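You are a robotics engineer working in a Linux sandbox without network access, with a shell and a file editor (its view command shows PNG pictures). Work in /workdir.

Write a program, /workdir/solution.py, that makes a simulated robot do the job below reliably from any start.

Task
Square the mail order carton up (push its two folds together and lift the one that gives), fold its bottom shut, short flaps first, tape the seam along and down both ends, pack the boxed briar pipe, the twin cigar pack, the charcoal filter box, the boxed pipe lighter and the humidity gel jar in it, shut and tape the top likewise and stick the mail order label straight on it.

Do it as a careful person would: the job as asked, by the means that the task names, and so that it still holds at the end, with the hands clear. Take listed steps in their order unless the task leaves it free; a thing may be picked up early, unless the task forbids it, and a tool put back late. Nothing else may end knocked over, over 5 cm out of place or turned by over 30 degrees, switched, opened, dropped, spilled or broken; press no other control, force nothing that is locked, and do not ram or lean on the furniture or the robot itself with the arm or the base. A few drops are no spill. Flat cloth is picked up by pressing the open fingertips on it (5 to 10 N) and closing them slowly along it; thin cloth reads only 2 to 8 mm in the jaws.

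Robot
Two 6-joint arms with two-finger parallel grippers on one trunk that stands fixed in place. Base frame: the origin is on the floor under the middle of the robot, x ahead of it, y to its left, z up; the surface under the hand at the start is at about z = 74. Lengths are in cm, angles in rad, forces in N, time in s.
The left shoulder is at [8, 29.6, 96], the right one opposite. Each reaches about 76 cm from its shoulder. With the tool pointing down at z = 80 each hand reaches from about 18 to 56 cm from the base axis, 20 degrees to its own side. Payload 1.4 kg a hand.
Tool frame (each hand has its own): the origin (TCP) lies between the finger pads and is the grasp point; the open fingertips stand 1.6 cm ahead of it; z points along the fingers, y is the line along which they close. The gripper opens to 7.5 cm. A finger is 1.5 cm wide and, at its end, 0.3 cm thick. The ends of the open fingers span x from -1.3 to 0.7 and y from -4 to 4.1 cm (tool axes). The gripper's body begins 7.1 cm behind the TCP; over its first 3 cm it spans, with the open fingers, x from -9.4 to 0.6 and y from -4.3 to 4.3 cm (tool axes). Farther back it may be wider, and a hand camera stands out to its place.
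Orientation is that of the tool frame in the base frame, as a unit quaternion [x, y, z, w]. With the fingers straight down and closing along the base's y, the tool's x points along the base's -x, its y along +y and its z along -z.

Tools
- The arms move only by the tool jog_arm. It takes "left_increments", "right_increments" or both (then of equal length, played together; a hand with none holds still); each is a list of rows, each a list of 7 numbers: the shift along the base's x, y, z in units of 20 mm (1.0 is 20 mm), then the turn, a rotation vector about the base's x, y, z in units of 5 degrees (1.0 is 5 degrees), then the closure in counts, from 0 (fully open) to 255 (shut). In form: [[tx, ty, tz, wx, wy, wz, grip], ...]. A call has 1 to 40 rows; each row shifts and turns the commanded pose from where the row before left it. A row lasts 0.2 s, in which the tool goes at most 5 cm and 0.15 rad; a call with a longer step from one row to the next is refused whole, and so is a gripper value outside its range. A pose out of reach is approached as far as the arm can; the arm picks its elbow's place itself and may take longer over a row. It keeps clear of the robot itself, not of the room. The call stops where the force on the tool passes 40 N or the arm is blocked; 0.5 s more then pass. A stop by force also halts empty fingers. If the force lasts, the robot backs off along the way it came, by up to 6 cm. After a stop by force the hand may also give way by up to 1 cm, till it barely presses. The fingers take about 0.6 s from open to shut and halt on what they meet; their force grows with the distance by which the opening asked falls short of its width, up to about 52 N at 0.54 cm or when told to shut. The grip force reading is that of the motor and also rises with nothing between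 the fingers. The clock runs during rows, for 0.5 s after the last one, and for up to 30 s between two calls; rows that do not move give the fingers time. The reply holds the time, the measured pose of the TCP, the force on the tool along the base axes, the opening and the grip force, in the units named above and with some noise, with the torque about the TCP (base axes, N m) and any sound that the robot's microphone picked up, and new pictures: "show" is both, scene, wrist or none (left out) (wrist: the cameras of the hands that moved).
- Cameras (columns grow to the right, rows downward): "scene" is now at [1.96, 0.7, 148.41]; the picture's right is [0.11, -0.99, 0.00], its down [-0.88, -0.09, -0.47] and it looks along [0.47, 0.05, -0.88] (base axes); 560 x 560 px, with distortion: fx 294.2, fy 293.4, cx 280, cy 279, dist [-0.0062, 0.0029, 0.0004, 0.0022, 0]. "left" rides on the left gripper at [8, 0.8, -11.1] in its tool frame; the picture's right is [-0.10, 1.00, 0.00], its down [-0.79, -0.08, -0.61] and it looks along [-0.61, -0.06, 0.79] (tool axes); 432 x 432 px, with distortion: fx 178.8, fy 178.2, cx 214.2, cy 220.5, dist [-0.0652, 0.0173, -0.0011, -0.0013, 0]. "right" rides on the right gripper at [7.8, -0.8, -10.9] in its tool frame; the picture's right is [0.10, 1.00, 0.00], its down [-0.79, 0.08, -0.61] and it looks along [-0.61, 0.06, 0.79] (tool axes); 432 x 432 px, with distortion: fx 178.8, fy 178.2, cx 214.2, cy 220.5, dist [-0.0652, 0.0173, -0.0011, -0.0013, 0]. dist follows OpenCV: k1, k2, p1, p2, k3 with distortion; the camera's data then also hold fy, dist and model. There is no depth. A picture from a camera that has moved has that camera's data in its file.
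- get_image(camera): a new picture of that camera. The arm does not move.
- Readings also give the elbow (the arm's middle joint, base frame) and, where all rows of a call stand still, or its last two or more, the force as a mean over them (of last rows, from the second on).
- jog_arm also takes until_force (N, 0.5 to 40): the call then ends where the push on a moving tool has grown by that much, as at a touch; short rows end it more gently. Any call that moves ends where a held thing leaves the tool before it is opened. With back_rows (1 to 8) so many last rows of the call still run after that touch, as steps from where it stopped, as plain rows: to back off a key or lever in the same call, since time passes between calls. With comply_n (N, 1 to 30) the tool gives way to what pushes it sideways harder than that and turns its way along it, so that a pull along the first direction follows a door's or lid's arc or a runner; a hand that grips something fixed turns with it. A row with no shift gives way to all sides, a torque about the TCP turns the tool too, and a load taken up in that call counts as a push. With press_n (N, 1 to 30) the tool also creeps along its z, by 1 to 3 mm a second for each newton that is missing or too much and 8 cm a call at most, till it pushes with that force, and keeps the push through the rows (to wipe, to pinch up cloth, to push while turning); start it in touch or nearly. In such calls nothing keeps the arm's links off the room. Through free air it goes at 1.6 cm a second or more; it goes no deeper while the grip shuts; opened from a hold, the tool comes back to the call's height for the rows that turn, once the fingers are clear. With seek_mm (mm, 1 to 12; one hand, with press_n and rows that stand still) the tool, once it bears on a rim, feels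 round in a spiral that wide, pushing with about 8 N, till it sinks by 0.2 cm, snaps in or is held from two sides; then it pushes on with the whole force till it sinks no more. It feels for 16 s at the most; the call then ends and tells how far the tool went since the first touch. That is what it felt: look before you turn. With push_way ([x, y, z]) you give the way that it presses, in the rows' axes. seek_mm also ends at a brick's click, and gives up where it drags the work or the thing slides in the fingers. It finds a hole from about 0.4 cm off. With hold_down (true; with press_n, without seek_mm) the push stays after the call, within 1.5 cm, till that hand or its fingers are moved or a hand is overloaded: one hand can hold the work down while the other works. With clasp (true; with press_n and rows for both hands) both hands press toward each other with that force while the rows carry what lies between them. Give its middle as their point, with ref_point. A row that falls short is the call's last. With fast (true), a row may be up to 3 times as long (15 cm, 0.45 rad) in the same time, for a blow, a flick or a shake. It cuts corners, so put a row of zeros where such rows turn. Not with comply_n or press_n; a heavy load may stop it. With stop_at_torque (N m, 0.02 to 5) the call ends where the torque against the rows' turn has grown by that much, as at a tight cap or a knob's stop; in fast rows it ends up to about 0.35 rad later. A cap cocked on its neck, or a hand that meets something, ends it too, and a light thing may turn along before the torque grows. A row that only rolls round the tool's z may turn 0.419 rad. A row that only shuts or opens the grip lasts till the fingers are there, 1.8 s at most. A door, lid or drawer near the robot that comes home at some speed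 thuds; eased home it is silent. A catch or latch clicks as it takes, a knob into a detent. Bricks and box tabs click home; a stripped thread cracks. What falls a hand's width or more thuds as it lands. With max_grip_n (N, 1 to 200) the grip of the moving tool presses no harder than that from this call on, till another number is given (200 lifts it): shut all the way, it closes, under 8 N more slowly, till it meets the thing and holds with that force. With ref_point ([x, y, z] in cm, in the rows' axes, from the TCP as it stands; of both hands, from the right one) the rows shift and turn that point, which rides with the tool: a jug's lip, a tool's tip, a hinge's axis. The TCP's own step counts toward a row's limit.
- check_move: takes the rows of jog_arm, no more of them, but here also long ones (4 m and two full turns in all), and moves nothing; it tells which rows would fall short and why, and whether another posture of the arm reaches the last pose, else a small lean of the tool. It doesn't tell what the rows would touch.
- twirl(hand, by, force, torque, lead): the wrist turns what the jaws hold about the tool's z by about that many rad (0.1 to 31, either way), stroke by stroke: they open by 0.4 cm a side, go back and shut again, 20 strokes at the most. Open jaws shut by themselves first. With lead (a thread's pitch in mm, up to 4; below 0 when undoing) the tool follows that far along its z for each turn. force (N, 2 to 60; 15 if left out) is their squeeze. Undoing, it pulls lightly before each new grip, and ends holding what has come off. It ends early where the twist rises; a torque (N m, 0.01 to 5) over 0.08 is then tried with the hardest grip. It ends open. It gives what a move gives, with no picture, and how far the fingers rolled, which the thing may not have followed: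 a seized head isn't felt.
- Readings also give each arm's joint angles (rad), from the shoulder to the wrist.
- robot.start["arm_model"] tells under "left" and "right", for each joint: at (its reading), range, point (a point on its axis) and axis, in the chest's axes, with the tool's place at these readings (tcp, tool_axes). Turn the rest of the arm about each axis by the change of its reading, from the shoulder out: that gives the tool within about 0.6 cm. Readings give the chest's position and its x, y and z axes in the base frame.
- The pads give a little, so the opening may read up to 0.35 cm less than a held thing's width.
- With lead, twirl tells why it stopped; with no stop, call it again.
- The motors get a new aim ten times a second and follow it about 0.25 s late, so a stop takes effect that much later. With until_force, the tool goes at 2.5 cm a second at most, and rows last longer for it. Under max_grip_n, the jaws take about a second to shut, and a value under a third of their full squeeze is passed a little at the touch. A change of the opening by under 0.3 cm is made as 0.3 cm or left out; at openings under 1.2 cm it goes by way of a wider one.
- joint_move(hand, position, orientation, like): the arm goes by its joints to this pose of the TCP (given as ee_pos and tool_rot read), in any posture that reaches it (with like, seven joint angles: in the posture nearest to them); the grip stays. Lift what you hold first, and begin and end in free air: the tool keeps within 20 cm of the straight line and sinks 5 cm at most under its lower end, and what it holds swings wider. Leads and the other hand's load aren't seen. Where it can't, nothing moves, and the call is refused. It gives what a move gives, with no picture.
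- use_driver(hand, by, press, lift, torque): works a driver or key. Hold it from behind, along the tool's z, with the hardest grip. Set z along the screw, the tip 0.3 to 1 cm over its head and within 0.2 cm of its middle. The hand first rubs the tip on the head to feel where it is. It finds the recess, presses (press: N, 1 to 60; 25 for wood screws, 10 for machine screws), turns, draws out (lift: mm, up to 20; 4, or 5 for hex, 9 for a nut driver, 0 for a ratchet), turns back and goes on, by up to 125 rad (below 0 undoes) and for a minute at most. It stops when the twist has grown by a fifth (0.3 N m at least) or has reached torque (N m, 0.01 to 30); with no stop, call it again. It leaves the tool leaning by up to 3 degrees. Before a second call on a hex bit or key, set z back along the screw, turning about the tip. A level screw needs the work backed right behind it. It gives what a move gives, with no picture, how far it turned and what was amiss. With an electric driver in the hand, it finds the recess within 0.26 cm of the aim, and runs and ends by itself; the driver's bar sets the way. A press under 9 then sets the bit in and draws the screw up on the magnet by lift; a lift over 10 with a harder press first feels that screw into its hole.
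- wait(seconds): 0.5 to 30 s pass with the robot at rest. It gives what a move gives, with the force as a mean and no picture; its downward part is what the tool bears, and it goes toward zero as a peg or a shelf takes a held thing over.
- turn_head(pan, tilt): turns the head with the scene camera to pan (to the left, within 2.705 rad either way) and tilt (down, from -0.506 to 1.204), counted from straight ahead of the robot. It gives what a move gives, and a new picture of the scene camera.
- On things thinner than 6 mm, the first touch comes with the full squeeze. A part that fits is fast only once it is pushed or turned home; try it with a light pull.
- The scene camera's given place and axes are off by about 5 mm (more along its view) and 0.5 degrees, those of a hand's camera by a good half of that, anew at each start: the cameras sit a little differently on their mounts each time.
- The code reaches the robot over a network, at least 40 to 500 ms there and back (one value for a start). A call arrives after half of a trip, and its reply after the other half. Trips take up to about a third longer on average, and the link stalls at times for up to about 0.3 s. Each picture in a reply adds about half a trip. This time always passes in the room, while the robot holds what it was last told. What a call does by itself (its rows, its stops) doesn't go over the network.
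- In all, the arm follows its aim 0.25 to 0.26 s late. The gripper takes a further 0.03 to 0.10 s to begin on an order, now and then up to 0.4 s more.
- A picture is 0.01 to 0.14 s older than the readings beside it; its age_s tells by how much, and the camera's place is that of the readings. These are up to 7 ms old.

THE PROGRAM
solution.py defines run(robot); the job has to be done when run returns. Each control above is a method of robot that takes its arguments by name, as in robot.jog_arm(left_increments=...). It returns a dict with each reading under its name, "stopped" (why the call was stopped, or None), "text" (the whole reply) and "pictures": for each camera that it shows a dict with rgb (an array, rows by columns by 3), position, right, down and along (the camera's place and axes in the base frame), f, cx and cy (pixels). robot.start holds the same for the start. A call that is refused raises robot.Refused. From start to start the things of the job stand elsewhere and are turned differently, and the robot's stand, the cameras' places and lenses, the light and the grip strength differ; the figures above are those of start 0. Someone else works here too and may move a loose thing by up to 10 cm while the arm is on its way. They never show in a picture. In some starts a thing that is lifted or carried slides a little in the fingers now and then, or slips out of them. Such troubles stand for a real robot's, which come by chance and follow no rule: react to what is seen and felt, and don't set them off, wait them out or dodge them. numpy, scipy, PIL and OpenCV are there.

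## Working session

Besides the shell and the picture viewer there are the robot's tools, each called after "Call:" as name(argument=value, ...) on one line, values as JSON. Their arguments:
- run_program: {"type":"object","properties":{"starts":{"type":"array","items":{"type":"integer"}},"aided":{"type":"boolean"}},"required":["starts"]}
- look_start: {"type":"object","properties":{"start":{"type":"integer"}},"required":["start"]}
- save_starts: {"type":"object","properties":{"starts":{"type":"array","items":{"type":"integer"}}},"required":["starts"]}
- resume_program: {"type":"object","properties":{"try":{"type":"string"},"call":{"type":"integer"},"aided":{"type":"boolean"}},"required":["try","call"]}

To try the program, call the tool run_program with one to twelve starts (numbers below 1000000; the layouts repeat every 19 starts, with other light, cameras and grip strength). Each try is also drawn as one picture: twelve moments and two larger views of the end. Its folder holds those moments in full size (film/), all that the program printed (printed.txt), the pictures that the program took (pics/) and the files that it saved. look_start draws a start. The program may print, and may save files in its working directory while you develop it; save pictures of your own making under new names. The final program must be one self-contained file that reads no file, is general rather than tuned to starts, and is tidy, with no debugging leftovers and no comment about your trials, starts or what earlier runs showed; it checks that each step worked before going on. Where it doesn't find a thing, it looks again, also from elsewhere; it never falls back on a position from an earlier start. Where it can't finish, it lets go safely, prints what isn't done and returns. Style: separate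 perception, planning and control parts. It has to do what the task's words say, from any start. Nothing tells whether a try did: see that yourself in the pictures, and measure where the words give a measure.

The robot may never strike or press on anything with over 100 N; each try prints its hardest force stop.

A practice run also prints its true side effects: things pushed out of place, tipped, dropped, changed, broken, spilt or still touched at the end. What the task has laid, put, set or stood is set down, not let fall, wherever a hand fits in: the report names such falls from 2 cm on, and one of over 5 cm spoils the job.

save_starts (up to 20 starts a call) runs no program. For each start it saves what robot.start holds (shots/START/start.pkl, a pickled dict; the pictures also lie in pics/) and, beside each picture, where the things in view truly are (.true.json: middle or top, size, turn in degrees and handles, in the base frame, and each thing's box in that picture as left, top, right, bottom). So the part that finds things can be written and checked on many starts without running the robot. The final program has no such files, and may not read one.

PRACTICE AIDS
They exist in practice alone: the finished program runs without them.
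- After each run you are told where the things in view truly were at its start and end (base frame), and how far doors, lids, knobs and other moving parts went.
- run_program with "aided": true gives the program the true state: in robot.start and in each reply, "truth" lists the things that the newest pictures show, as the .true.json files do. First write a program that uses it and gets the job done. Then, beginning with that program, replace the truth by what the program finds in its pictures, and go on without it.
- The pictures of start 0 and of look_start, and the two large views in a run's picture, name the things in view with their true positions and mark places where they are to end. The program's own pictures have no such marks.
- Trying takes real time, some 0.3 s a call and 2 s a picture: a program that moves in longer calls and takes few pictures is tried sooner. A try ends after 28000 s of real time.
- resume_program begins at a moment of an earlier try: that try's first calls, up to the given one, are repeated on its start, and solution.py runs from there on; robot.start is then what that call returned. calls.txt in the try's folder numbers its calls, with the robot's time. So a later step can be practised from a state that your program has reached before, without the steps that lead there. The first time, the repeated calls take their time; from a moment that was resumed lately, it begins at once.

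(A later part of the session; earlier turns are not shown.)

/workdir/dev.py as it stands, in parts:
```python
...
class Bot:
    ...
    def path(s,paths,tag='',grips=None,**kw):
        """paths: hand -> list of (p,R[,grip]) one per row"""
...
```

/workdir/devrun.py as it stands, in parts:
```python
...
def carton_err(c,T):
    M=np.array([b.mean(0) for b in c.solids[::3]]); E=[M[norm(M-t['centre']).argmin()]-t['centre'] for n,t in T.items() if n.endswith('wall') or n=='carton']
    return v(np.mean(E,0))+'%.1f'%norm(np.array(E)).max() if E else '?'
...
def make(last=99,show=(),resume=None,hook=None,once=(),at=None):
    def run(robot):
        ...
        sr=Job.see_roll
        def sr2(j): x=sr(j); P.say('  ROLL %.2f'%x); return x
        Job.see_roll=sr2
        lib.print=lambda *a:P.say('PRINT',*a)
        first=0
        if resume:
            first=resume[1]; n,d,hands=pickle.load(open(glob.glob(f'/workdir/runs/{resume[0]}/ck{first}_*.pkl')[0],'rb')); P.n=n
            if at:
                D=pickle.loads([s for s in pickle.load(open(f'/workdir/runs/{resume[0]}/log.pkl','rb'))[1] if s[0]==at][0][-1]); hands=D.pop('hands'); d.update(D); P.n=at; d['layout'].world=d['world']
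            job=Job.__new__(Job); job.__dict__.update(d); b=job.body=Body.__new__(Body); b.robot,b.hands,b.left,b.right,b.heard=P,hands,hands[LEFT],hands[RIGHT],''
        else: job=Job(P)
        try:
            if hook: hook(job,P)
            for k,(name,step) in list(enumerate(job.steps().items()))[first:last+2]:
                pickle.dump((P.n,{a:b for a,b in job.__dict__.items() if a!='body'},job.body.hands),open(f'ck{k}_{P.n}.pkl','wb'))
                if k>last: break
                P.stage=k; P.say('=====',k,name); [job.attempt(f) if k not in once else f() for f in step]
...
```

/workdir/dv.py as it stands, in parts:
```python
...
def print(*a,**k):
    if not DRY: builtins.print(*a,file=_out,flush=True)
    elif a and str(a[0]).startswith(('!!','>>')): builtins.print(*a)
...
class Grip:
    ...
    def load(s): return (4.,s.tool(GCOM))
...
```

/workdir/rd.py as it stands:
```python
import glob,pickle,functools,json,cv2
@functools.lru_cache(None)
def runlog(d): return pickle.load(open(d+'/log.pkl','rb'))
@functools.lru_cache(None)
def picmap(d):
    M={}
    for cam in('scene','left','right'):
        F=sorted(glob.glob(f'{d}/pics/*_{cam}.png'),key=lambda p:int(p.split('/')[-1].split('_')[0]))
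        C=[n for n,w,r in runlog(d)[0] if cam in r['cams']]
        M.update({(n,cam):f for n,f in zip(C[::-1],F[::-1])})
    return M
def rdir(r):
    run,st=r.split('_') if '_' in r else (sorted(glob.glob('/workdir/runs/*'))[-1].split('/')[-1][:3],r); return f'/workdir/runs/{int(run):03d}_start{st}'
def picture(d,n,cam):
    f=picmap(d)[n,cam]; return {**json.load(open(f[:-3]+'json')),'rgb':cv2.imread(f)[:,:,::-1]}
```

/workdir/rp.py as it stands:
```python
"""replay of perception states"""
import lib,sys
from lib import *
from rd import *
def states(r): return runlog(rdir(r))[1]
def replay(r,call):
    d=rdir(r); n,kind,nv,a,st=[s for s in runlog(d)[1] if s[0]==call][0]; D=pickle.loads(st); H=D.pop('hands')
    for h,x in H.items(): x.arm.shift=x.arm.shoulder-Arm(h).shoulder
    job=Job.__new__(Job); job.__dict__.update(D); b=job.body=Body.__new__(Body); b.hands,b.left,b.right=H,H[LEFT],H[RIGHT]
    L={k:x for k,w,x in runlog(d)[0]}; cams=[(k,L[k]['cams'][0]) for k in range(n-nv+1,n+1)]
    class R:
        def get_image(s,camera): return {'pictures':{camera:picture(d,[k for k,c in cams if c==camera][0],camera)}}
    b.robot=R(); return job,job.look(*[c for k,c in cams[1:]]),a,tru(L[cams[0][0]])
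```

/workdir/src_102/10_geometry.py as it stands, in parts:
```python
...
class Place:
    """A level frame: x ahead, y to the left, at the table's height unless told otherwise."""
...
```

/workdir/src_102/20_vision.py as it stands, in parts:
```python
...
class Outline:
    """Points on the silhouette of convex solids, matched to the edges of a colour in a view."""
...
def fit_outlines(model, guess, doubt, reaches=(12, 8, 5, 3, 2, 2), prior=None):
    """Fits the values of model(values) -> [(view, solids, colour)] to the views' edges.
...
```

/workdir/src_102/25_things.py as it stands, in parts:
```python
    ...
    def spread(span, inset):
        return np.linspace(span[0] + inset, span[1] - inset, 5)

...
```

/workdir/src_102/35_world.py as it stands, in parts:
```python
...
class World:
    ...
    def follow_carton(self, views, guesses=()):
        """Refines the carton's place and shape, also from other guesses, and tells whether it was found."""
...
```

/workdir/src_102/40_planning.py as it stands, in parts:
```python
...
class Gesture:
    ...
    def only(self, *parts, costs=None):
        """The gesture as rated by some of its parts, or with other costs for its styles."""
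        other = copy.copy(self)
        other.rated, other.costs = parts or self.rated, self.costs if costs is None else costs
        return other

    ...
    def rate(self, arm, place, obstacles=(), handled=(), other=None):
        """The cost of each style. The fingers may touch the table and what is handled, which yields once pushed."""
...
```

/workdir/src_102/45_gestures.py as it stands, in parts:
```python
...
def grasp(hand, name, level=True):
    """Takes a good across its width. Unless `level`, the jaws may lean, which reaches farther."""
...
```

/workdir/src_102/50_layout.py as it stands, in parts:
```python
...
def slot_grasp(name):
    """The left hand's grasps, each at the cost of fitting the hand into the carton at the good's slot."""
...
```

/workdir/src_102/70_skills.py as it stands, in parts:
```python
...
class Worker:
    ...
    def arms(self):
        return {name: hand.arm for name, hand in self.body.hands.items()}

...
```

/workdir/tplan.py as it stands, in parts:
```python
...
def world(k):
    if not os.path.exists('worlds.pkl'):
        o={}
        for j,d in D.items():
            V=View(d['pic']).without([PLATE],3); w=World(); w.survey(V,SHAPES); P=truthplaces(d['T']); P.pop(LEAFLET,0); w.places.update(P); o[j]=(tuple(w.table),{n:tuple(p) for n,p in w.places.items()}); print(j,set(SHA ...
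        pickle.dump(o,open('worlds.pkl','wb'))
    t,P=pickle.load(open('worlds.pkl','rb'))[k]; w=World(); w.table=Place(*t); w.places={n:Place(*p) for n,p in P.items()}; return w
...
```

```bash
cd /workdir; export OMP_NUM_THREADS=1; cat > tsee2.py <<'E'
"""all carton fits: plain / tight candidates, with errors"""
from rp import *
from devrun import carton_err
from multiprocessing import Pool
import os
R=[os.path.basename(d).replace('_start','_') for d in sorted(glob.glob('runs/*')) if d[5:8] in sys.argv[1].split(',') and os.path.exists(d+'/log.pkl')]
def E(c,T):
    s=carton_err(c,T); return float(s.split(')')[-1]) if s!='?' else np.nan
def fitc(views,guess,reaches):
    def carton(values):
        sway = values[8] * np.array([1, 0, -1, 0])
        return guess.but(place=Place(*values[:3]), shear=values[3], upper=tuple(values[4:8]), lower=tuple(guess.lower + sway))
    bends = [0.5 if bend > 87 else 6 for bend in guess.upper]
    fit = fit_outlines(lambda values: [(view, carton(values).solids, "card") for view in views],
                       [*guess.place, guess.shear, *guess.upper, 0], [2, 2, 6, guess.play, *bends, 3], reaches)
    c=carton(fit.values)
    n=sum(Outline(v,c.solids,'card',2).count for v in views)
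    return fit.support, c, fit.spread[:3], n
def one(r):
    o=[]; W={n:w for n,w,x in runlog(rdir(r))[0]}
    for s in states(r):
        if s[1]!='carton': continue
        job,views,a,T=replay(r,s[0]); w=job.world; old=w.carton
        cap=[]; fc=lib.fit_carton
        def spy(vs,g,*k):
            x=fc(vs,g,*k); cap.append((vs,x)); return x
        lib.fit_carton=spy
        try: ok=w.follow_carton(views,a[-1])
        finally: lib.fit_carton=fc
        t=fitc(cap[0][0],old,(3,2,2))
        o.append((r,s[0],W[s[0]][:24],ok,E(old,T),max(x[0] for _,x in cap),E(w.carton,T),t[0],E(t[1],T),t[2],t[3]))
    return o
with Pool(2) as P: res=sum(P.map(one,R),[])
pickle.dump(res,open('see2.pkl','wb')); print(len(res))
E
time python3 tsee2.py 101,102; cat > t.py <<'E'
import pickle,numpy as np
res=pickle.load(open('see2.pkl','rb'))
np.set_printoptions(precision=2,suppress=True)
for x in res:
    r,n,w,ok,eo,s,e,ts,te,sp,c=x
    if e>0.9 or (ts>s and te>0.9) or s<0.6: print(r,n,w,int(ok),'old',eo,'fit %.2f'%s,e,'tight %.2f'%ts,te,sp,c)
E
python3 t.py
```

```text
1111
101_252 144 fold_left_221/look37 1 old 1.6 fit 0.83 1.3 tight 0.66 1.4 [0.17 0.06 0.53] 231
101_252 146 hold_near_227/look37 1 old 1.2 fit 0.73 1.1 tight 0.74 1.1 [0.16 0.07 0.53] 178
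101_252 384 fold_left_221/look37 1 old 1.4 fit 0.68 1.2 tight 0.68 1.2 [0.21 0.06 1.08] 219
101_252 386 hold_near_227/look37 1 old 1.2 fit 0.56 0.8 tight 0.55 0.9 [0.23 0.15 1.14] 162
101_252 403 fold_near_238/look37 1 old 0.5 fit 0.58 0.5 tight 0.57 0.5 [0.22 0.07 1.2 ] 152
101_252 410 push_flap191/look37 1 old 0.4 fit 0.51 0.2 tight 0.50 0.2 [0.21 0.09 0.96] 154
101_253 192 fold_left_221/look37 1 old 1.5 fit 0.87 1.1 tight 0.76 1.1 [0.15 0.07 0.51] 260
101_253 194 hold_near_227/look37 1 old 1.1 fit 0.75 1.1 tight 0.75 1.1 [0.15 0.08 0.53] 204
101_254 155 fold_left_221/look37 1 old 1.3 fit 0.83 1.0 tight 0.72 1.1 [0.15 0.06 0.43] 260
101_254 393 fold_left_221/look37 1 old 1.6 fit 0.65 1.3 tight 0.59 1.2 [0.22 0.06 0.99] 231
101_254 395 hold_near_227/look37 1 old 1.2 fit 0.56 1.2 tight 0.56 1.2 [0.21 0.08 1.02] 192
101_254 401 push_flap191/look37 1 old 0.7 fit 0.53 0.8 tight 0.53 0.8 [0.18 0.13 0.57] 199
101_254 412 fold_near_238/look37 1 old 0.9 fit 0.51 0.7 tight 0.50 0.7 [0.22 0.08 1.17] 160
101_254 419 push_flap191/look37 0 old 0.6 fit 0.42 0.6 tight 0.42 0.4 [0.21 0.08 1.02] 146
101_254 422 push_flap191/sight32 0 old 0.6 fit 0.34 0.6 tight 0.34 0.3 [0.06 0.04 0.21] 307
101_256 445 stick_labe440/look37 1 old 0.2 fit 0.60 0.2 tight 0.60 0.2 [0.09 0.09 0.52] 89
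101_261 341 pack401/look37 1 old 0.2 fit 0.58 0.2 tight 0.58 0.2 [0.23 0.16 1.77] 159
101_262 158 fold_left_221/look37 1 old 1.0 fit 0.83 1.0 tight 0.83 1.0 [0.16 0.09 0.58] 223
101_262 160 hold_near_227/look37 1 old 1.0 fit 0.77 1.0 tight 0.75 1.0 [0.16 0.09 0.56] 171
101_262 166 push_flap191/look37 1 old 0.7 fit 0.84 1.0 tight 0.87 0.9 [0.16 0.11 0.5 ] 192
101_262 340 pack401/look37 1 old 0.4 fit 0.58 0.4 tight 0.58 0.4 [0.13 0.13 0.93] 179
101_262 400 pack401/look37 1 old 0.3 fit 0.58 0.4 tight 0.58 0.4 [0.18 0.13 1.38] 179
101_262 440 pack401/look37 1 old 0.4 fit 0.56 0.4 tight 0.56 0.4 [0.17 0.13 1.32] 181
102_266 253 lay_down380/look37 1 old 0.8 fit 0.85 1.0 tight 0.84 1.0 [0.14 0.13 0.7 ] 97
102_268 296 pack401/look37 1 old 0.2 fit 0.56 0.2 tight 0.55 0.2 [0.22 0.14 1.39] 182
102_268 315 pack401/look37 1 old 0.2 fit 0.58 0.2 tight 0.57 0.2 [0.2  0.12 1.27] 185
102_268 334 pack401/look37 1 old 0.2 fit 0.57 0.2 tight 0.56 0.2 [0.29 0.22 1.92] 156
102_268 380 fold_left_221/look37 1 old 1.2 fit 0.63 1.3 tight 0.63 1.3 [0.23 0.07 1.12] 212
102_268 382 hold_near_227/look37 1 old 1.3 fit 0.51 0.8 tight 0.52 0.9 [0.24 0.15 1.18] 163
102_268 388 push_flap191/look37 1 old 0.6 fit 0.60 0.5 tight 0.60 0.5 [0.18 0.08 0.67] 182
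102_268 399 fold_near_238/look37 1 old 0.5 fit 0.54 0.5 tight 0.54 0.5 [0.22 0.07 1.11] 156
102_268 406 push_flap191/look37 1 old 0.5 fit 0.47 0.5 tight 0.46 0.5 [0.22 0.07 1.02] 169
102_269 91 fold_left_221/look37 1 old 1.3 fit 0.76 1.0 tight 0.65 0.9 [0.15 0.07 0.51] 248
102_273 161 fold_left_221/look37 1 old 1.7 fit 0.77 1.0 tight 0.60 1.1 [0.14 0.06 0.38] 274
102_273 163 hold_near_227/look37 1 old 1.0 fit 0.68 1.0 tight 0.69 1.0 [0.11 0.05 0.37] 252
102_275 477 stick_labe440/look37 1 old 0.2 fit 0.48 4.4 tight 0.58 1.2 [0.44 0.31 2.4 ] 62
102_275 479 stick_labe440/look37 1 old 4.4 fit 0.49 6.1 tight 0.41 3.3 [0.21 0.18 1.04] 54
102_276 271 fold_left_221/look37 1 old 1.6 fit 0.90 1.0 tight 0.84 1.0 [0.19 0.09 0.54] 224
102_276 273 hold_near_227/look37 1 old 1.1 fit 0.80 1.0 tight 0.80 1.0 [0.16 0.08 0.56] 170
real	1m58.897s
user	3m34.711s
sys	0m1.622s
```

```bash
cd /workdir; cat > t.py <<'E'
import pickle,numpy as np
res=pickle.load(open('see2.pkl','rb'))
np.set_printoptions(precision=2,suppress=True)
for x in sorted(res,key=lambda x:x[5]*x[-1])[:32]:
    r,n,w,ok,eo,s,e,ts,te,sp,c=x
    print(r,n,w,int(ok),'old',eo,'fit %.2f'%s,e,sp,c,int(s*c))
E
python3 t.py; grep -n "fit_outlines\|\.support" src/*.py | cut -c1-170
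```

```text
102_275 479 stick_labe440/look37 1 old 4.4 fit 0.49 6.1 [0.21 0.18 1.04] 54 26
102_275 477 stick_labe440/look37 1 old 0.2 fit 0.48 4.4 [0.44 0.31 2.4 ] 62 29
101_257 586 stick_labe440/look37 1 old 0.2 fit 0.80 0.3 [0.19 0.24 1.41] 55 44
101_258 465 stick_labe440/look37 1 old 0.3 fit 0.75 0.4 [0.18 0.24 1.38] 60 45
101_260 443 stick_labe440/look37 1 old 0.2 fit 0.73 0.4 [0.22 0.22 1.41] 66 48
102_279 455 stick_labe440/look37 1 old 0.2 fit 0.73 0.4 [0.2  0.18 1.25] 67 48
102_268 534 stick_labe440/look37 1 old 0.2 fit 0.89 0.3 [0.19 0.24 1.42] 56 50
102_277 465 stick_labe440/look37 1 old 0.2 fit 0.76 0.3 [0.2  0.25 1.48] 69 52
101_253 527 stick_labe440/look37 1 old 0.1 fit 0.75 0.3 [0.18 0.19 1.15] 70 52
101_256 445 stick_labe440/look37 1 old 0.2 fit 0.60 0.2 [0.09 0.09 0.52] 89 53
102_269 448 stick_labe440/look37 1 old 0.2 fit 0.93 0.4 [0.16 0.22 1.23] 57 53
101_252 485 stick_labe440/look37 1 old 0.1 fit 0.86 0.3 [0.16 0.22 1.26] 64 55
101_254 499 stick_labe440/look37 1 old 0.1 fit 0.72 0.4 [0.16 0.11 0.71] 76 55
101_262 567 stick_labe440/look37 1 old 0.3 fit 0.78 0.3 [0.15 0.1  0.66] 74 58
102_270 484 stick_labe440/look37 1 old 0.1 fit 0.69 0.2 [0.08 0.08 0.42] 86 59
102_273 503 stick_labe440/look37 1 old 0.1 fit 0.80 0.2 [0.15 0.09 0.6 ] 74 59
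102_267 478 stick_labe440/look37 1 old 0.1 fit 0.62 0.2 [0.12 0.12 0.77] 96 59
101_263 537 stick_labe440/look37 1 old 0.1 fit 0.69 0.2 [0.1  0.1  0.53] 87 60
101_255 554 stick_labe440/look37 1 old 0.2 fit 0.82 0.3 [0.13 0.08 0.51] 75 61
101_254 419 push_flap191/look37 0 old 0.6 fit 0.42 0.6 [0.21 0.08 1.02] 146 62
101_261 472 stick_labe440/look37 1 old 0.2 fit 0.82 0.2 [0.12 0.07 0.43] 79 65
101_257 323 lay_down380/look37 1 old 0.4 fit 0.77 0.4 [0.26 0.17 1.24] 86 66
102_265 448 stick_labe440/look37 1 old 0.2 fit 0.84 0.3 [0.13 0.07 0.44] 80 67
102_266 484 stick_labe440/look37 1 old 0.6 fit 0.84 0.6 [0.08 0.08 0.44] 85 71
101_261 235 lay_down380/look37 1 old 0.3 fit 0.83 0.4 [0.15 0.13 0.76] 88 73
101_259 463 stick_labe440/look37 1 old 0.1 fit 0.82 0.1 [0.14 0.11 1.08] 90 74
101_263 305 lay_down380/look37 1 old 0.2 fit 0.73 0.6 [0.15 0.11 0.53] 104 75
101_252 410 push_flap191/look37 1 old 0.4 fit 0.51 0.2 [0.21 0.09 0.96] 154 77
102_267 247 lay_down380/look37 1 old 0.3 fit 0.75 0.5 [0.14 0.12 0.54] 105 79
102_268 406 push_flap191/look37 1 old 0.5 fit 0.47 0.5 [0.22 0.07 1.02] 169 79
102_275 243 lay_down380/look37 1 old 0.3 fit 0.70 0.2 [0.21 0.14 0.6 ] 113 79
102_276 378 lay_down380/look37 1 old 0.5 fit 0.86 0.6 [0.21 0.16 1.08] 93 80
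src/20_vision.py:219:def fit_outlines(model, guess, doubt, reaches=(12, 8, 5, 3, 2, 2), prior=None):
src/25_things.py:150:    fit = fit_outlines(lambda values: [(view, Place(*values).put([TABLE_TOP]), "white")], (*max(guesses)[1:], TABLE_Z), (3, 3, 3, 1))
src/25_things.py:151:    return Place(*fit.values[:3]) if fit.support > 0.35 else None
src/25_things.py:192:    fit = fit_outlines(model, [*guess], (2, 2, 15), reaches)
src/25_things.py:194:        other = fit_outlines(model, [*rival], (2, 2, 15), reaches)
src/25_things.py:195:        fit = other if other.support > fit.support + 0.05 else fit
src/25_things.py:198:    return place if fit.support > (0.2 if coloured else 0.45) and fit.spread[:2].max() < 0.6 else None
src/30_calibration.py:66:    rough = [fit_outlines(lambda values: hand_terms(hand, np.r_[values, np.zeros(6)], places),
src/30_calibration.py:70:    fit = fit_outlines(all_terms, guess, HEAD_DOUBT + ARM_DOUBT * 2 + (3, 3, 5) * len(places), (5, 4, 3, 2),
src/30_calibration.py:72:    if min(part.support for part in rough) < 0.15 or fit.support < 0.45:
src/35_world.py:50:    fit = fit_outlines(lambda values: [(view, carton(values).solids, "card") for view in views],
src/35_world.py:52:    return fit.support, carton(fit.values)
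src/35_world.py:162:    fit = fit_outlines(lambda shift: [(view, [SHAPES[GUN].solids[0] + shift], "card")], ZERO, (1, 1, 1), (24, 16, 10, 6, 4, 3, 2))
src/35_world.py:163:    return fit.values[2] if fit.support > 0.45 else np.nan
src/35_world.py:188:    fit = fit_outlines(lambda values: [(view, Place(*values, guess.z).put([LABEL]), "white")], [*guess], (2, 2, 15), (6, 4, 3, 2, 2))
```

```bash
cd /workdir; cat > t.py <<'E'
import pickle,numpy as np,collections
res=pickle.load(open('see2.pkl','rb'))
C=collections.defaultdict(list)
for x in res: C[x[2]].append(x[4])
for k,v in C.items(): print(k,len(v),np.round(np.percentile(v,[50,90,100]),1))
E
python3 t.py; grep -h "CONFIRM.* 0 " runs/09[14]_start*/out.txt runs/10[12]_start*/out.txt | cut -c1-100
```

```text
square_up122/look37 25 [0.5 0.9 2.8]
stand_up151/look37 48 [0.2 0.3 0.6]
stand_up172/look37 48 [2.2 5.4 6.1]
fold_left_216/look37 59 [0.2 0.3 0.6]
push_flap191/look37 151 [0.4 0.7 1.6]
fold_left_221/look37 46 [1.4 2.4 2.7]
hold_near_227/look37 47 [0.7 1.1 1.3]
fold_near_238/look37 46 [0.5 0.8 1.1]
bring_to_t262/look37 47 [0.5 0.8 1.4]
hold_shut293/look37 49 [0.2 0.4 0.7]
start_tape312/look37 74 [0.6 3.8 5.1]
tape359/look37 47 [0.2 0.7 0.8]
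tape371/look37 47 [0.4 0.9 1.4]
lay_down380/look37 24 [0.3 0.4 0.8]
lay_down387/look37 24 [0.9 1.4 1.4]
pack401/look37 120 [0.2 0.3 0.4]
pack406/look37 119 [0.2 0.3 1.2]
stick_labe440/look37 23 [0.2 0.3 4.4]
stick_labe447/look37 22 [1.8 3.7 4.9]
move_open_206/look37 9 [0.2 0.3 0.4]
move_open_210/look37 9 [2.1 4.6 5.4]
push_flap191/sight32 1 [0.6 0.6 0.6]
take_stock46/look37 22 [1.2 5.8 9.4]
square_up109/look37 1 [0.3 0.3 0.3]
slide268/look37 1 [0.2 0.2 0.2]
slide271/look37 1 [0.6 0.6 0.6]
stick_labe437/look37 1 [0.2 0.2 0.2]
265   CONFIRM cigar pack 0 (44.8,36.0,1.1) cig(5.3,1.2,1.1)
544   CONFIRM label feeder 0 (21.0,-62.1,52.8) lab(0.6,-2.9,-5.2)
218   CONFIRM cigar pack 0 (45.7,31.7,86.7) cig(0.3,0.0,-0.3)
22   CONFIRM filter box 0 (33.6,10.9,-29.1) fil(7.4,-3.9,-0.1)
22   CONFIRM filter box 0 (47.4,18.2,76.9) fil(-3.2,4.3,-2.1)
86   CONFIRM filter box 0 (61.5,-6.5,-60.4) fil(-1.7,7.1,0.6)
430   CONFIRM lighter box 0 (59.7,21.4,-30.7) lig(9.2,-0.5,-0.7)
521   CONFIRM tape gun 0 (0.3,-63.7,-22.9) tap(0.1,-0.3,0.1)
272   CONFIRM filter box 0 (27.7,39.0,59.9) fil(-3.8,-3.7,-0.1)
62   CONFIRM pipe box 0 (61.1,23.1,65.4) pip(-0.1,-0.1,-0.6)
67   CONFIRM pipe box 0 (61.1,23.1,65.3) pip(-0.1,-0.1,-0.7)
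72   CONFIRM pipe box 0 (61.1,23.1,65.3) pip(-0.1,-0.1,-0.7)
269   CONFIRM gel jar 0 (28.0,29.9,-13.0) gel(0.5,6.5,0.0)
39   CONFIRM pipe box 0 (51.7,35.0,-85.9) pip(-5.8,-3.7,0.1)
353   CONFIRM pipe box 0 (64.6,11.5,-29.5) pip(-0.1,0.1,0.5)
358   CONFIRM pipe box 0 (64.6,11.5,-30.6) pip(-0.1,0.1,-0.6)
363   CONFIRM pipe box 0 (64.7,11.6,-30.7) pip(-0.0,0.2,-0.7)
370   CONFIRM pipe box 0 (64.6,11.5,-29.5) pip(-0.1,0.1,0.5)
22   CONFIRM filter box 0 (23.5,16.4,-39.3) fil(-6.9,-0.8,-0.3)
259   CONFIRM filter box 0 (25.2,38.6,-59.7) fil(-3.1,-7.6,-1.7)
22   CONFIRM gel jar 0 (38.0,25.8,-0.4) gel(9.9,1.7,0.0)
```

```bash
cd /workdir; sed -n 85,156p src/10_geometry.py; grep -n "^ *46[0-4]\b" runs/102_start279/calls.txt | cut -c1-400; cat > t.py <<'E'
from rp import *
for r,a,b in (('102_279',458,465),('102_270',471,476),('102_275',482,489),('102_275',468,473)):
  for n,w,x in runlog(rdir(r))[0]:
    if a<=n<=b and 'right_force' in x: print(r,n,w,x['clock'],x['right_ee_pos'],x['right_force'],x['right_grip_width'],x['right_grip_force'],x['stopped'])
E
python3 t.py
```

```text
def frame(z, x):
    """Axes with the given z, and x as near to the given one as can be."""
    z = unit(z)
    x = unit(x - z * (z @ x))
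    return np.c_[x, np.cross(z, x), z]


def corners(xs, ys, zs):
    return np.array(list(itertools.product(xs, ys, zs)), float)


def cylinder(x, y, radius, heights):
    return np.array([[x + radius * cosd(a), y + radius * sind(a), z]
                     for a in range(0, 360, 15) for z in heights])


@dataclass
class Place:
    """A level frame: x ahead, y to the left, at the table's height unless told otherwise."""
    x: float
    y: float
    yaw: float
    z: float = TABLE_Z

    def __iter__(self):
        return iter((self.x, self.y, self.yaw))

    @property
    def axes(self):
        return rot_z(self.yaw).T

    def at(self, ahead=0.0, left=0.0, up=0.0):
        return rot_z(self.yaw) @ (ahead, left, up) + (self.x, self.y, self.z)

    def sub(self, ahead=0.0, left=0.0, yaw=0.0, up=0.0):
        x, y, z = self.at(ahead, left, up)
        return Place(x, y, self.yaw + yaw, z)

    def toward(self, other, part):
        x, y, z = self.at() + part * (other.at() - self.at())
        return Place(x, y, self.yaw + part * wrap(other.yaw - self.yaw), z)

    def is_near(self, other, distance, angle, period=360.0):
        return norm(self.at() - other.at()) < distance and abs(wrap(self.yaw - other.yaw, period)) < angle

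    def local(self, points):
        return (points - self.at()) @ rot_z(self.yaw)

    def put(self, solids):
        rotation, origin = rot_z(self.yaw).T, self.at()
        return [solid @ rotation + origin for solid in solids]


def gaps(points, boxes):
    """Distance of points from the nearest of the boxes, which are given by their corners."""
    least = np.full(points.shape[:-1], 99.0)
    for box in boxes:
        edges = box[[4, 2, 1]] - box[0]
        beyond = np.abs((points - box.mean(0)) @ unit(edges).T) - norm(edges) / 2
        least = np.minimum(least, norm(np.maximum(beyond, 0)) + np.minimum(beyond.max(-1), 0))
    return least


def filled(boxes, step=2.0):
    """Points that fill boxes."""
    def fill(box):
        edges = box[[4, 2, 1]] - box[0]
        return box[0] + corners(*(np.linspace(0, 1, int(size / step) + 2) for size in norm(edges))) @ edges

    return np.vstack([fill(box) for box in boxes])


460:460 1159.0 s jog_arm
461:461 1161.0 s jog_arm
462:462 1162.5 s jog_arm
463:463 1163.6 s jog_arm
464:464 1165.4 s jog_arm
102_279 458 stick_labe444 1155.5 [41.36, -11.38, 88.57] [-1.4, -0.8, 0.7] 0.02 53.0 None
102_279 459 stick_labe444 1157.7 [42.81, -12.4, 88.77] [-4.4, -3.0, 4.3] 0.02 52.8 None
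102_279 460 stick_labe444 1159.0 [42.27, -11.94, 88.25] [-3.9, -1.3, 1.7] 1.43 0.6 None
102_279 461 stick_labe444 1161.0 [42.33, -11.84, 87.94] [-2.0, -0.2, 7.3] 1.36 2.0 None
102_279 462 stick_labe444 1162.5 [42.32, -11.91, 87.59] [0.0, 0.6, 10.5] 1.38 4.0 None
102_279 463 stick_labe445 1163.6 [41.92, -11.41, 87.69] [-2.4, 0.2, 0.8] 6.23 0.1 stopped in row 2 (right hand): the force on the tool passed its limit at 40 N (the readings are from after the stop); the commanded pose is now the measured one
102_279 464 attempt36/let_go236 1165.4 [42.08, -11.88, 87.52] [-0.2, 0.8, 1.6] 7.5 0.1 None
102_279 465 attempt36/back_off245 1167.3 [42.08, -11.88, 87.52] [-0.3, 1.0, 0.6] 7.5 0.1 None
102_270 472 peel_label426 1110.6 [40.15, -45.54, 82.47] [-3.3, 0.9, 3.9] 4.57 0.1 None
102_270 473 peel_label427 1111.5 [40.55, -45.64, 82.73] [-2.3, 0.3, 0.9] 4.57 0.1 None
102_270 474 peel_label429 1115.2 [40.82, -45.77, 83.23] [0.5, 0.9, -0.1] 0.02 52.8 stopped in row 13 (right hand): the force on the tool passed its limit at 40 N (the readings are from after the stop); the commanded pose is now the measured one
102_270 475 attempt36/let_go236 1116.8 [40.83, -45.77, 83.23] [-1.3, 0.9, 0.2] 0.02 53.0 None
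102_270 476 attempt36/back_off247 1118.8 [36.9, -45.89, 86.22] [3.6, -3.0, -3.7] 0.02 52.6 None
102_275 482 stick_labe444 1114.3 [50.4, -4.05, 87.86] [-1.0, -0.9, 0.9] 0.04 52.7 None
102_275 483 stick_labe444 1116.2 [51.16, -4.84, 88.46] [-3.8, -1.5, 1.6] 0.04 53.2 None
102_275 484 stick_labe444 1117.3 [50.98, -4.71, 88.3] [-5.3, -1.7, 1.0] 1.44 0.6 None
102_275 485 stick_labe444 1118.6 [50.81, -4.55, 87.98] [-1.0, 0.5, 4.6] 1.44 0.1 None
102_275 486 stick_labe444 1120.0 [50.5, -4.91, 86.78] [1.3, 1.9, 9.7] 1.4 0.1 None
102_275 487 stick_labe445 1122.1 [48.89, -3.19, 87.23] [1.5, 2.8, 8.7] 7.49 0.1 None
102_275 488 stick_labe446 1127.5 [46.44, -0.35, 90.36] [0.8, -0.1, -2.2] 7.49 0.0 None
102_275 489 stick_labe447/go100 1132.6 [23.78, -49.43, 112.67] [2.2, -1.1, 2.4] 7.49 0.0 None
102_275 469 peel_label426 1089.1 [43.52, -35.59, 83.71] [-2.0, -0.2, 2.3] 3.71 0.1 None
102_275 470 peel_label427 1090.0 [43.48, -35.56, 83.57] [-1.9, 0.1, 1.7] 3.71 0.0 None
102_275 471 peel_label429 1094.5 [43.59, -35.58, 84.05] [-3.2, -0.7, 2.6] 0.04 53.4 None
102_275 472 peel_label430 1098.4 [48.54, -36.26, 94.71] [0.0, -0.2, -2.2] 0.04 52.8 None
```

```bash
cd /workdir; grep -n "class Aim" -A62 src/15_arm.py src/10_geometry.py | cut -d- -f3- ; grep -h "stick_labe445" runs/10[12]_start*/out.txt | cut -c1-80
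```

```text
src/15_arm.py:15:class Aim:
    """The tool point `ref` is at `point` and pushes there with `force` and `moment`."""
    point: np.ndarray
    axes: np.ndarray
    opening: float = SHUT
    force: np.ndarray = field(default_factory=ZERO.copy)
    ref: np.ndarray = field(default_factory=TIP.copy)
    moment: np.ndarray = field(default_factory=ZERO.copy)

    @property
    def tcp(self):
        return self.point - self.axes @ self.ref

    def but(self, **changes):
        return replace(self, **changes)

    def moved(self, shift):
        return self.but(point=self.point + shift)

    def backed(self, distance):
        return self.moved(-distance * self.axes[:, 2])

    def put(self, place):
        """The aim in the base frame, if it is told in that of a place."""
        rotation = rot_z(place.yaw)
        return self.but(point=place.at(*self.point), axes=rotation @ self.axes,
                        force=rotation @ self.force, moment=rotation @ self.moment)

    def relaxed(self):
        return self.but(force=ZERO, moment=ZERO)

    def about(self, ref):
        """The same aim, told for another tool point."""
        shift = self.axes @ np.subtract(ref, self.ref)
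        return self.but(point=self.point + shift, ref=ref, moment=self.moment - np.cross(shift / 100, self.force))

    def time_to(self, other, speed):
        turned = np.degrees(norm(to_rotvec(other.axes @ self.axes.T)))
        return max(norm(self.about(other.ref).point - other.point) / speed, turned / 33, norm(other.force - self.force) / 20)

    def toward(self, other, part):
        start = self.about(other.ref)

        def blend(name):
            return getattr(start, name) * (1 - part) + getattr(other, name) * part

        axes = from_rotvec(to_rotvec(other.axes @ start.axes.T) * part) @ start.axes
        return other.but(point=blend("point"), axes=axes, force=blend("force"), moment=blend("moment"))


@functools.lru_cache(maxsize=None)
def hand_balls(side, opening):
    """Balls (x, y, z, radius) that fill the gripper and its camera, in tool axes."""
    balls = [(8.1, 0.8 * side, -12.1, 2.0)]
    balls += [(x, 0, -12.1, 0.9) for x in (0, 1.8, 3.6, 5.4)]
    balls += [(-4.4, 0, z, 3.1) for z in (-10.5, -14, -17)]
    balls += [(x, y, -8.1, 1.1) for x in (-8.5, -6.4, -4.4, -2.4, -0.3) for y in (-3.3, 3.3)]
    balls += [(x, y, -8.1, 1.1) for x in (-8.5, -0.3) for y in (-1.1, 1.1)]
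    for z, heel in ((1.4, -1.0), (0.4, -2.0), (-0.8, -3.2), (-2.2, -4.5), (-3.9, -6.2), (-6.1, -9.4)):
        radius = min(0.15 + 0.135 * (1.6 - z), 1.1)
        for x in np.linspace(0.65 - radius, heel + radius, 2 + int(-heel / 4)):
            balls += [(x, s * (opening / 2 + radius), z, radius) for s in (-1, 1)]
    return np.array(balls)
493 stick_labe445 R(-1.8,0.7,0.1)w7.43  
535 stick_labe445 R(-1.4,1.2,-0.0)w7.48  
507 stick_labe445 R(-1.9,0.7,-0.1)w7.46  
562 stick_labe445 R(-1.7,0.9,-0.1)w7.46  
453 stick_labe445 R(-1.4,1.2,-0.4)w7.44  
594 stick_labe445 R(-1.6,0.7,-0.4)w7.42  
473 stick_labe445 R(-1.2,1.1,0.1)w7.48  
471 stick_labe445 R(-0.5,1.0,-0.6)w7.48  
451 stick_labe445 R(-1.3,0.9,-0.3)w7.47  
480 stick_labe445 R(-1.4,0.5,0.0)w7.44  
575 stick_labe445 R(-1.5,0.7,-0.3)w7.45  
545 stick_labe445 R(-1.7,1.0,-0.3)w7.48  
456 stick_labe445 R(-1.3,0.2,0.1)w7.48  
492 stick_labe445 R(-1.2,0.9,-0.2)w7.46  
486 stick_labe445 R(-1.1,1.1,-0.4)w7.47  
542 stick_labe445 R(-1.8,0.9,-0.1)w7.45  
456 stick_labe445 R(-2.0,0.7,-0.3)w7.48  
492 stick_labe445 R(-1.5,1.2,-0.2)w7.47  
511 stick_labe445 R(-1.4,0.8,0.0)w7.48  
487 stick_labe445 R(-1.3,1.5,-0.1)w7.49  
473 stick_labe445 R(-1.4,1.0,-0.0)w7.47  
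463 stick_labe445 R(0.3,0.6,0.1)w6.23  stopped in row 2 (right hand): the force 
```

```bash
cd /workdir; export OMP_NUM_THREADS=1; grep -n "^LENGTH\|^WIDTH\|WALL, \|BOARD =" src/*.py | head; cat > t.py <<'E'
from rp import *
np.set_printoptions(linewidth=200,precision=1,suppress=True)
for r,c in (('102_264',387),('102_276',511)):
    job,views,a,T=replay(r,c)
    g=grasp(LEFT,JAR); carton=job.world.carton; arm=job.arms[LEFT]; print(carton.place,np.round(carton.upper),carton.shear)
    for S in ((3.3,0.3,90,3.3),(3.0,0.3,90,3.3),(3.0,-8.2,90,3.3)):
        slot=carton.place.sub(*S)
        costs=g.only("set").rate(arm, slot, TRUNK, carton.solids).reshape(9,12)
        c0=g.only("set").rate(arm, slot, TRUNK).reshape(9,12)
        print(S); print(np.c_[[0, 10, -10, 20, -20, 30, -30, 42, -42],costs.clip(0,9.9),np.zeros(9),c0.clip(0,9.9)])
    break
for n in SLOTS:
    g=slot_grasp(n); print(n,[(round(g.costs[k],2),*g.styles[k].values()) for k in np.argsort(g.costs)[:8]])
E
python3 t.py; grep -h -A3 "===== 10" runs/102_start*/out.txt | grep plan | cut -c1-60
```

```text
src/25_things.py:5:LENGTH, WIDTH, WALL, FLAP, BOARD = 25.0, 17.0, 10.1, 8.6, 0.35
Place(x=np.float64(33.448887278770336), y=np.float64(-2.543628034417493), yaw=np.float64(-15.082380825608013), z=74.0) [-2.  0. -2. -1.] 91.763087456801
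(3.3, 0.3, 90, 3.3)
[[  0.    1.1   9.9   9.9   9.9   1.6   4.6   7.4   9.9   9.9   9.9   9.3   3.7   0.    0.8   9.9   9.9   9.7   0.9   2.5   7.1   9.4   9.9   9.2   6.7   2.1]
 [ 10.    0.8   9.5   9.9   9.9   2.7   3.4   9.9   9.9   9.9   9.9   9.9   4.    0.    0.2   9.5   9.9   8.8   0.1   2.9   9.9   9.9   9.9   9.9   9.9   2. ]
 [-10.    4.2   9.9   9.9   9.9   4.7   5.8   1.7   2.7   2.5   1.8   3.3   4.4   0.    4.    9.9   9.9   9.9   3.8   2.4   1.4   0.8   0.7   0.9   1.5   2.6]
 [ 20.    2.4   9.4   9.9   9.9   0.9   8.1   9.9   9.9   9.9   9.9   9.9   6.2   0.    0.1   9.    9.9   8.3   0.1   3.6   9.9   9.9   9.9   9.9   9.9   2.1]
 [-20.    9.9   9.9   9.9   9.9   9.9   4.3   2.6   1.8   1.4   3.6   1.5   5.1   0.    9.9   9.9   9.9   9.9   9.9   2.6   0.1   0.1   0.1   0.1   0.2   3.4]
 [ 30.    7.4   9.9   9.9   9.9   3.9   9.9   9.9   9.9   9.9   9.9   9.9   9.4   0.    0.2   9.1   9.9   8.2   0.1   4.9   9.9   9.9   9.9   9.9   9.9   2.4]
 [-30.    9.9   9.9   9.9   9.9   9.9   4.6   2.6   3.2   2.2   1.7   3.9   6.6   0.    9.9   9.9   9.9   9.9   9.9   3.    0.1   0.1   0.1   0.1   0.1   4.8]
 [ 42.    6.2   9.9   9.9   9.9   6.2   9.9   9.9   9.9   9.9   9.9   9.9   9.9   0.    0.2   9.9   9.9   9.    0.2   8.8   9.9   9.9   9.9   9.9   9.9   3.3]
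 [-42.    9.9   9.9   9.9   9.9   9.9   6.3   1.9   3.    4.    1.4   2.6   9.9   0.    9.9   9.9   9.9   9.9   9.9   4.3   0.2   0.2   0.2   0.2   0.2   9.4]]
(3.0, 0.3, 90, 3.3)
[[  0.    0.9   9.9   9.9   9.9   1.9   3.8   6.9   9.9   9.9   9.9   8.3   3.6   0.    0.7   9.9   9.9   9.6   0.8   2.2   6.8   9.    9.8   8.7   6.4   1.9]
 [ 10.    0.8   9.6   9.9   9.9   2.5   2.9   9.9   9.9   9.9   9.9   9.9   3.7   0.    0.2   9.6   9.9   8.6   0.1   2.6   9.9   9.9   9.9   9.9   9.9   1.8]
 [-10.    3.8   9.9   9.9   9.9   4.2   5.9   1.4   2.6   2.5   1.5   3.3   4.2   0.    3.6   9.9   9.9   9.9   3.4   2.1   1.2   0.7   0.5   0.7   1.3   2.3]
 [ 20.    2.5   9.5   9.9   9.9   1.3   7.8   9.9   9.9   9.9   9.9   9.9   5.4   0.    0.1   9.1   9.9   8.1   0.1   3.2   9.9   9.9   9.9   9.9   9.9   1.8]
 [-20.    9.9   9.9   9.9   9.9   9.9   4.6   2.6   1.6   1.9   3.7   1.9   4.6   0.    9.9   9.9   9.9   9.9   9.9   2.3   0.1   0.1   0.1   0.1   0.2   3. ]
 [ 30.    7.5   9.9   9.9   9.9   4.6   9.9   9.9   9.9   9.9   9.9   9.9   9.2   0.    0.2   9.1   9.9   8.1   0.1   4.4   9.9   9.9   9.9   9.9   9.9   2.1]
 [-30.    9.9   9.9   9.9   9.9   9.9   4.    2.5   3.2   2.8   1.3   3.9   5.7   0.    9.9   9.9   9.9   9.9   9.9   2.7   0.1   0.1   0.1   0.1   0.1   4.3]
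 [ 42.    6.1   9.9   9.9   9.9   5.9   9.9   9.9   9.9   9.9   9.9   9.9   9.    0.    0.2   9.9   9.9   8.9   0.2   7.5   9.9   9.9   9.9   9.9   9.9   2.9]
 [-42.    9.9   9.9   9.9   9.9   9.9   6.    1.9   3.    3.6   1.1   2.    9.9   0.    9.9   9.9   9.9   9.9   9.9   3.8   0.2   0.2   0.2   0.2   0.2   8.6]]
(3.0, -8.2, 90, 3.3)
[[  0.    7.2   9.9   9.9   7.8   9.9   9.9   9.9   9.9   9.9   9.9   9.9   9.9   0.    6.5   9.9   9.9   6.4   8.7   9.9   9.9   9.9   9.9   9.9   9.9   9.9]
 [ 10.    2.4   9.9   9.9   7.7   8.8   9.9   9.9   9.9   9.9   9.9   9.9   9.8   0.    1.5   9.9   9.9   5.1   5.3   9.9   9.9   9.9   9.9   9.9   9.9   7.9]
 [-10.    9.9   9.9   9.9   9.9   9.9   9.9   9.9   9.8   9.9   9.6   9.9   9.9   0.    9.9   9.9   9.9   9.9   9.9   9.9   8.5   7.9   7.9   8.    9.9   9.9]
 [ 20.    2.9   9.9   9.9   6.8   8.5   9.9   9.9   9.9   9.9   9.9   9.9   9.9   0.    1.2   9.9   9.9   4.7   1.5   9.9   9.9   9.9   9.9   9.9   9.9   6.4]
 [-20.    9.9   9.9   9.9   9.9   9.9   9.9   4.8   2.3   2.4   6.6   9.1   9.9   0.    9.9   9.9   9.9   9.9   9.9   9.    3.6   0.5   0.5   3.    6.4   9.9]
 [ 30.    6.2   9.9   9.9   9.9   7.3   9.9   9.9   9.9   9.9   9.9   9.9   9.9   0.    1.2   9.9   9.9   4.7   0.4   9.9   9.9   9.9   9.9   9.9   9.9   5.4]
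 [-30.    9.9   9.9   9.9   9.9   9.9   9.6   1.5   1.9   2.8   1.7   5.4   9.9   0.    9.9   9.9   9.9   9.9   9.9   7.7   0.2   0.1   0.1   0.1   3.8   9.9]
 [ 42.    8.3   9.9   9.9   9.9   6.7   9.9   9.9   9.9   9.9   9.9   9.9   9.9   0.    1.3   9.9   9.9   6.8   1.7   9.9   9.9   9.9   9.9   9.9   9.9   4.8]
 [-42.    9.9   9.9   9.9   9.9   9.9   8.7   0.4   0.8   3.6   1.7   4.    9.9   0.    9.9   9.9   9.9   9.9   9.9   6.8   0.2   0.2   0.2   0.2   0.8   9.9]]
pipe box [(np.float64(0.09), 10, 0, 0, 0), (np.float64(0.12), 0, 2, 0, 180), (np.float64(0.14), 20, 0, 0, 0), (np.float64(0.14), -20, 0, 0, 180), (np.float64(0.15), -10, 0, 0, 180), (np.float64(0.17), 0, 2, 0, 0), (np.float64(0.17), 10, 2, 0, 0), (np.float64(0.17), -10, 2, 0, 180)]
cigar pack [(np.float64(0.21), -10, 0, 0, 180), (np.float64(0.21), 10, 0, 0, 0), (np.float64(0.24), 0, 2, 0, 180), (np.float64(0.24), 0, 2, 0, 0), (np.float64(0.26), -20, 0, 0, 180), (np.float64(0.26), 20, 0, 0, 0), (np.float64(0.29), -10, 2, 0, 180), (np.float64(0.29), 10, 2, 0, 0)]
filter box [(np.float64(0.3), 20, 0, 0, 0), (np.float64(0.35), -30, 0, 0, 180), (np.float64(0.35), 30, 0, 0, 0), (np.float64(0.38), -20, 2, 0, 180), (np.float64(0.38), 20, 2, 0, 0), (np.float64(0.41), -42, 0, 0, 180), (np.float64(0.41), 42, 0, 0, 0), (np.float64(0.43), -30, 2, 0, 180)]
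lighter box [(np.float64(0.0), 0, 0, 0, 180), (np.float64(0.05), 10, 0, 0, 0), (np.float64(0.05), -10, 0, 0, 180), (np.float64(0.08), 0, 0, 0, 0), (np.float64(0.1), 20, 0, 0, 0), (np.float64(0.12), -20, 0, 0, 180), (np.float64(1.45), 10, 0, 0, 180), (np.float64(1.84), -42, 0, 0, 0)]
gel jar [(np.float64(0.05), 10, 0, 0, 30), (np.float64(0.12), 20, 0, 0, 150), (np.float64(0.42), 0, 0, 0, 180), (np.float64(0.42), 0, 0, 0, 0), (np.float64(0.47), 10, 0, 0, 180), (np.float64(0.47), -10, 0, 0, 0), (np.float64(0.47), 10, 0, 0, 0), (np.float64(0.52), -10, 0, 0, 180)]
384   plan pack399 l 1.4 -42 0 0 0
310   plan pack399 l 0.3 -10 0 0 330
346   plan pack399 l 0.4 -10 0 0 60
340   plan pack399 l 0.3 -10 0 0 0
344   plan pack399 l 0.7 0 0 0 60
301   plan pack399 l 0.4 -10 0 0 60
344   plan pack399 l 0.4 -10 0 0 300
365   plan pack399 l 0.4 -10 0 0 60
338   plan pack399 l 0.4 0 0 0 30
508   plan pack399 l 1.2 -42 0 0 0
328   plan pack399 l 0.4 -10 0 0 0
314   plan pack399 l 0.4 -10 0 0 90
```

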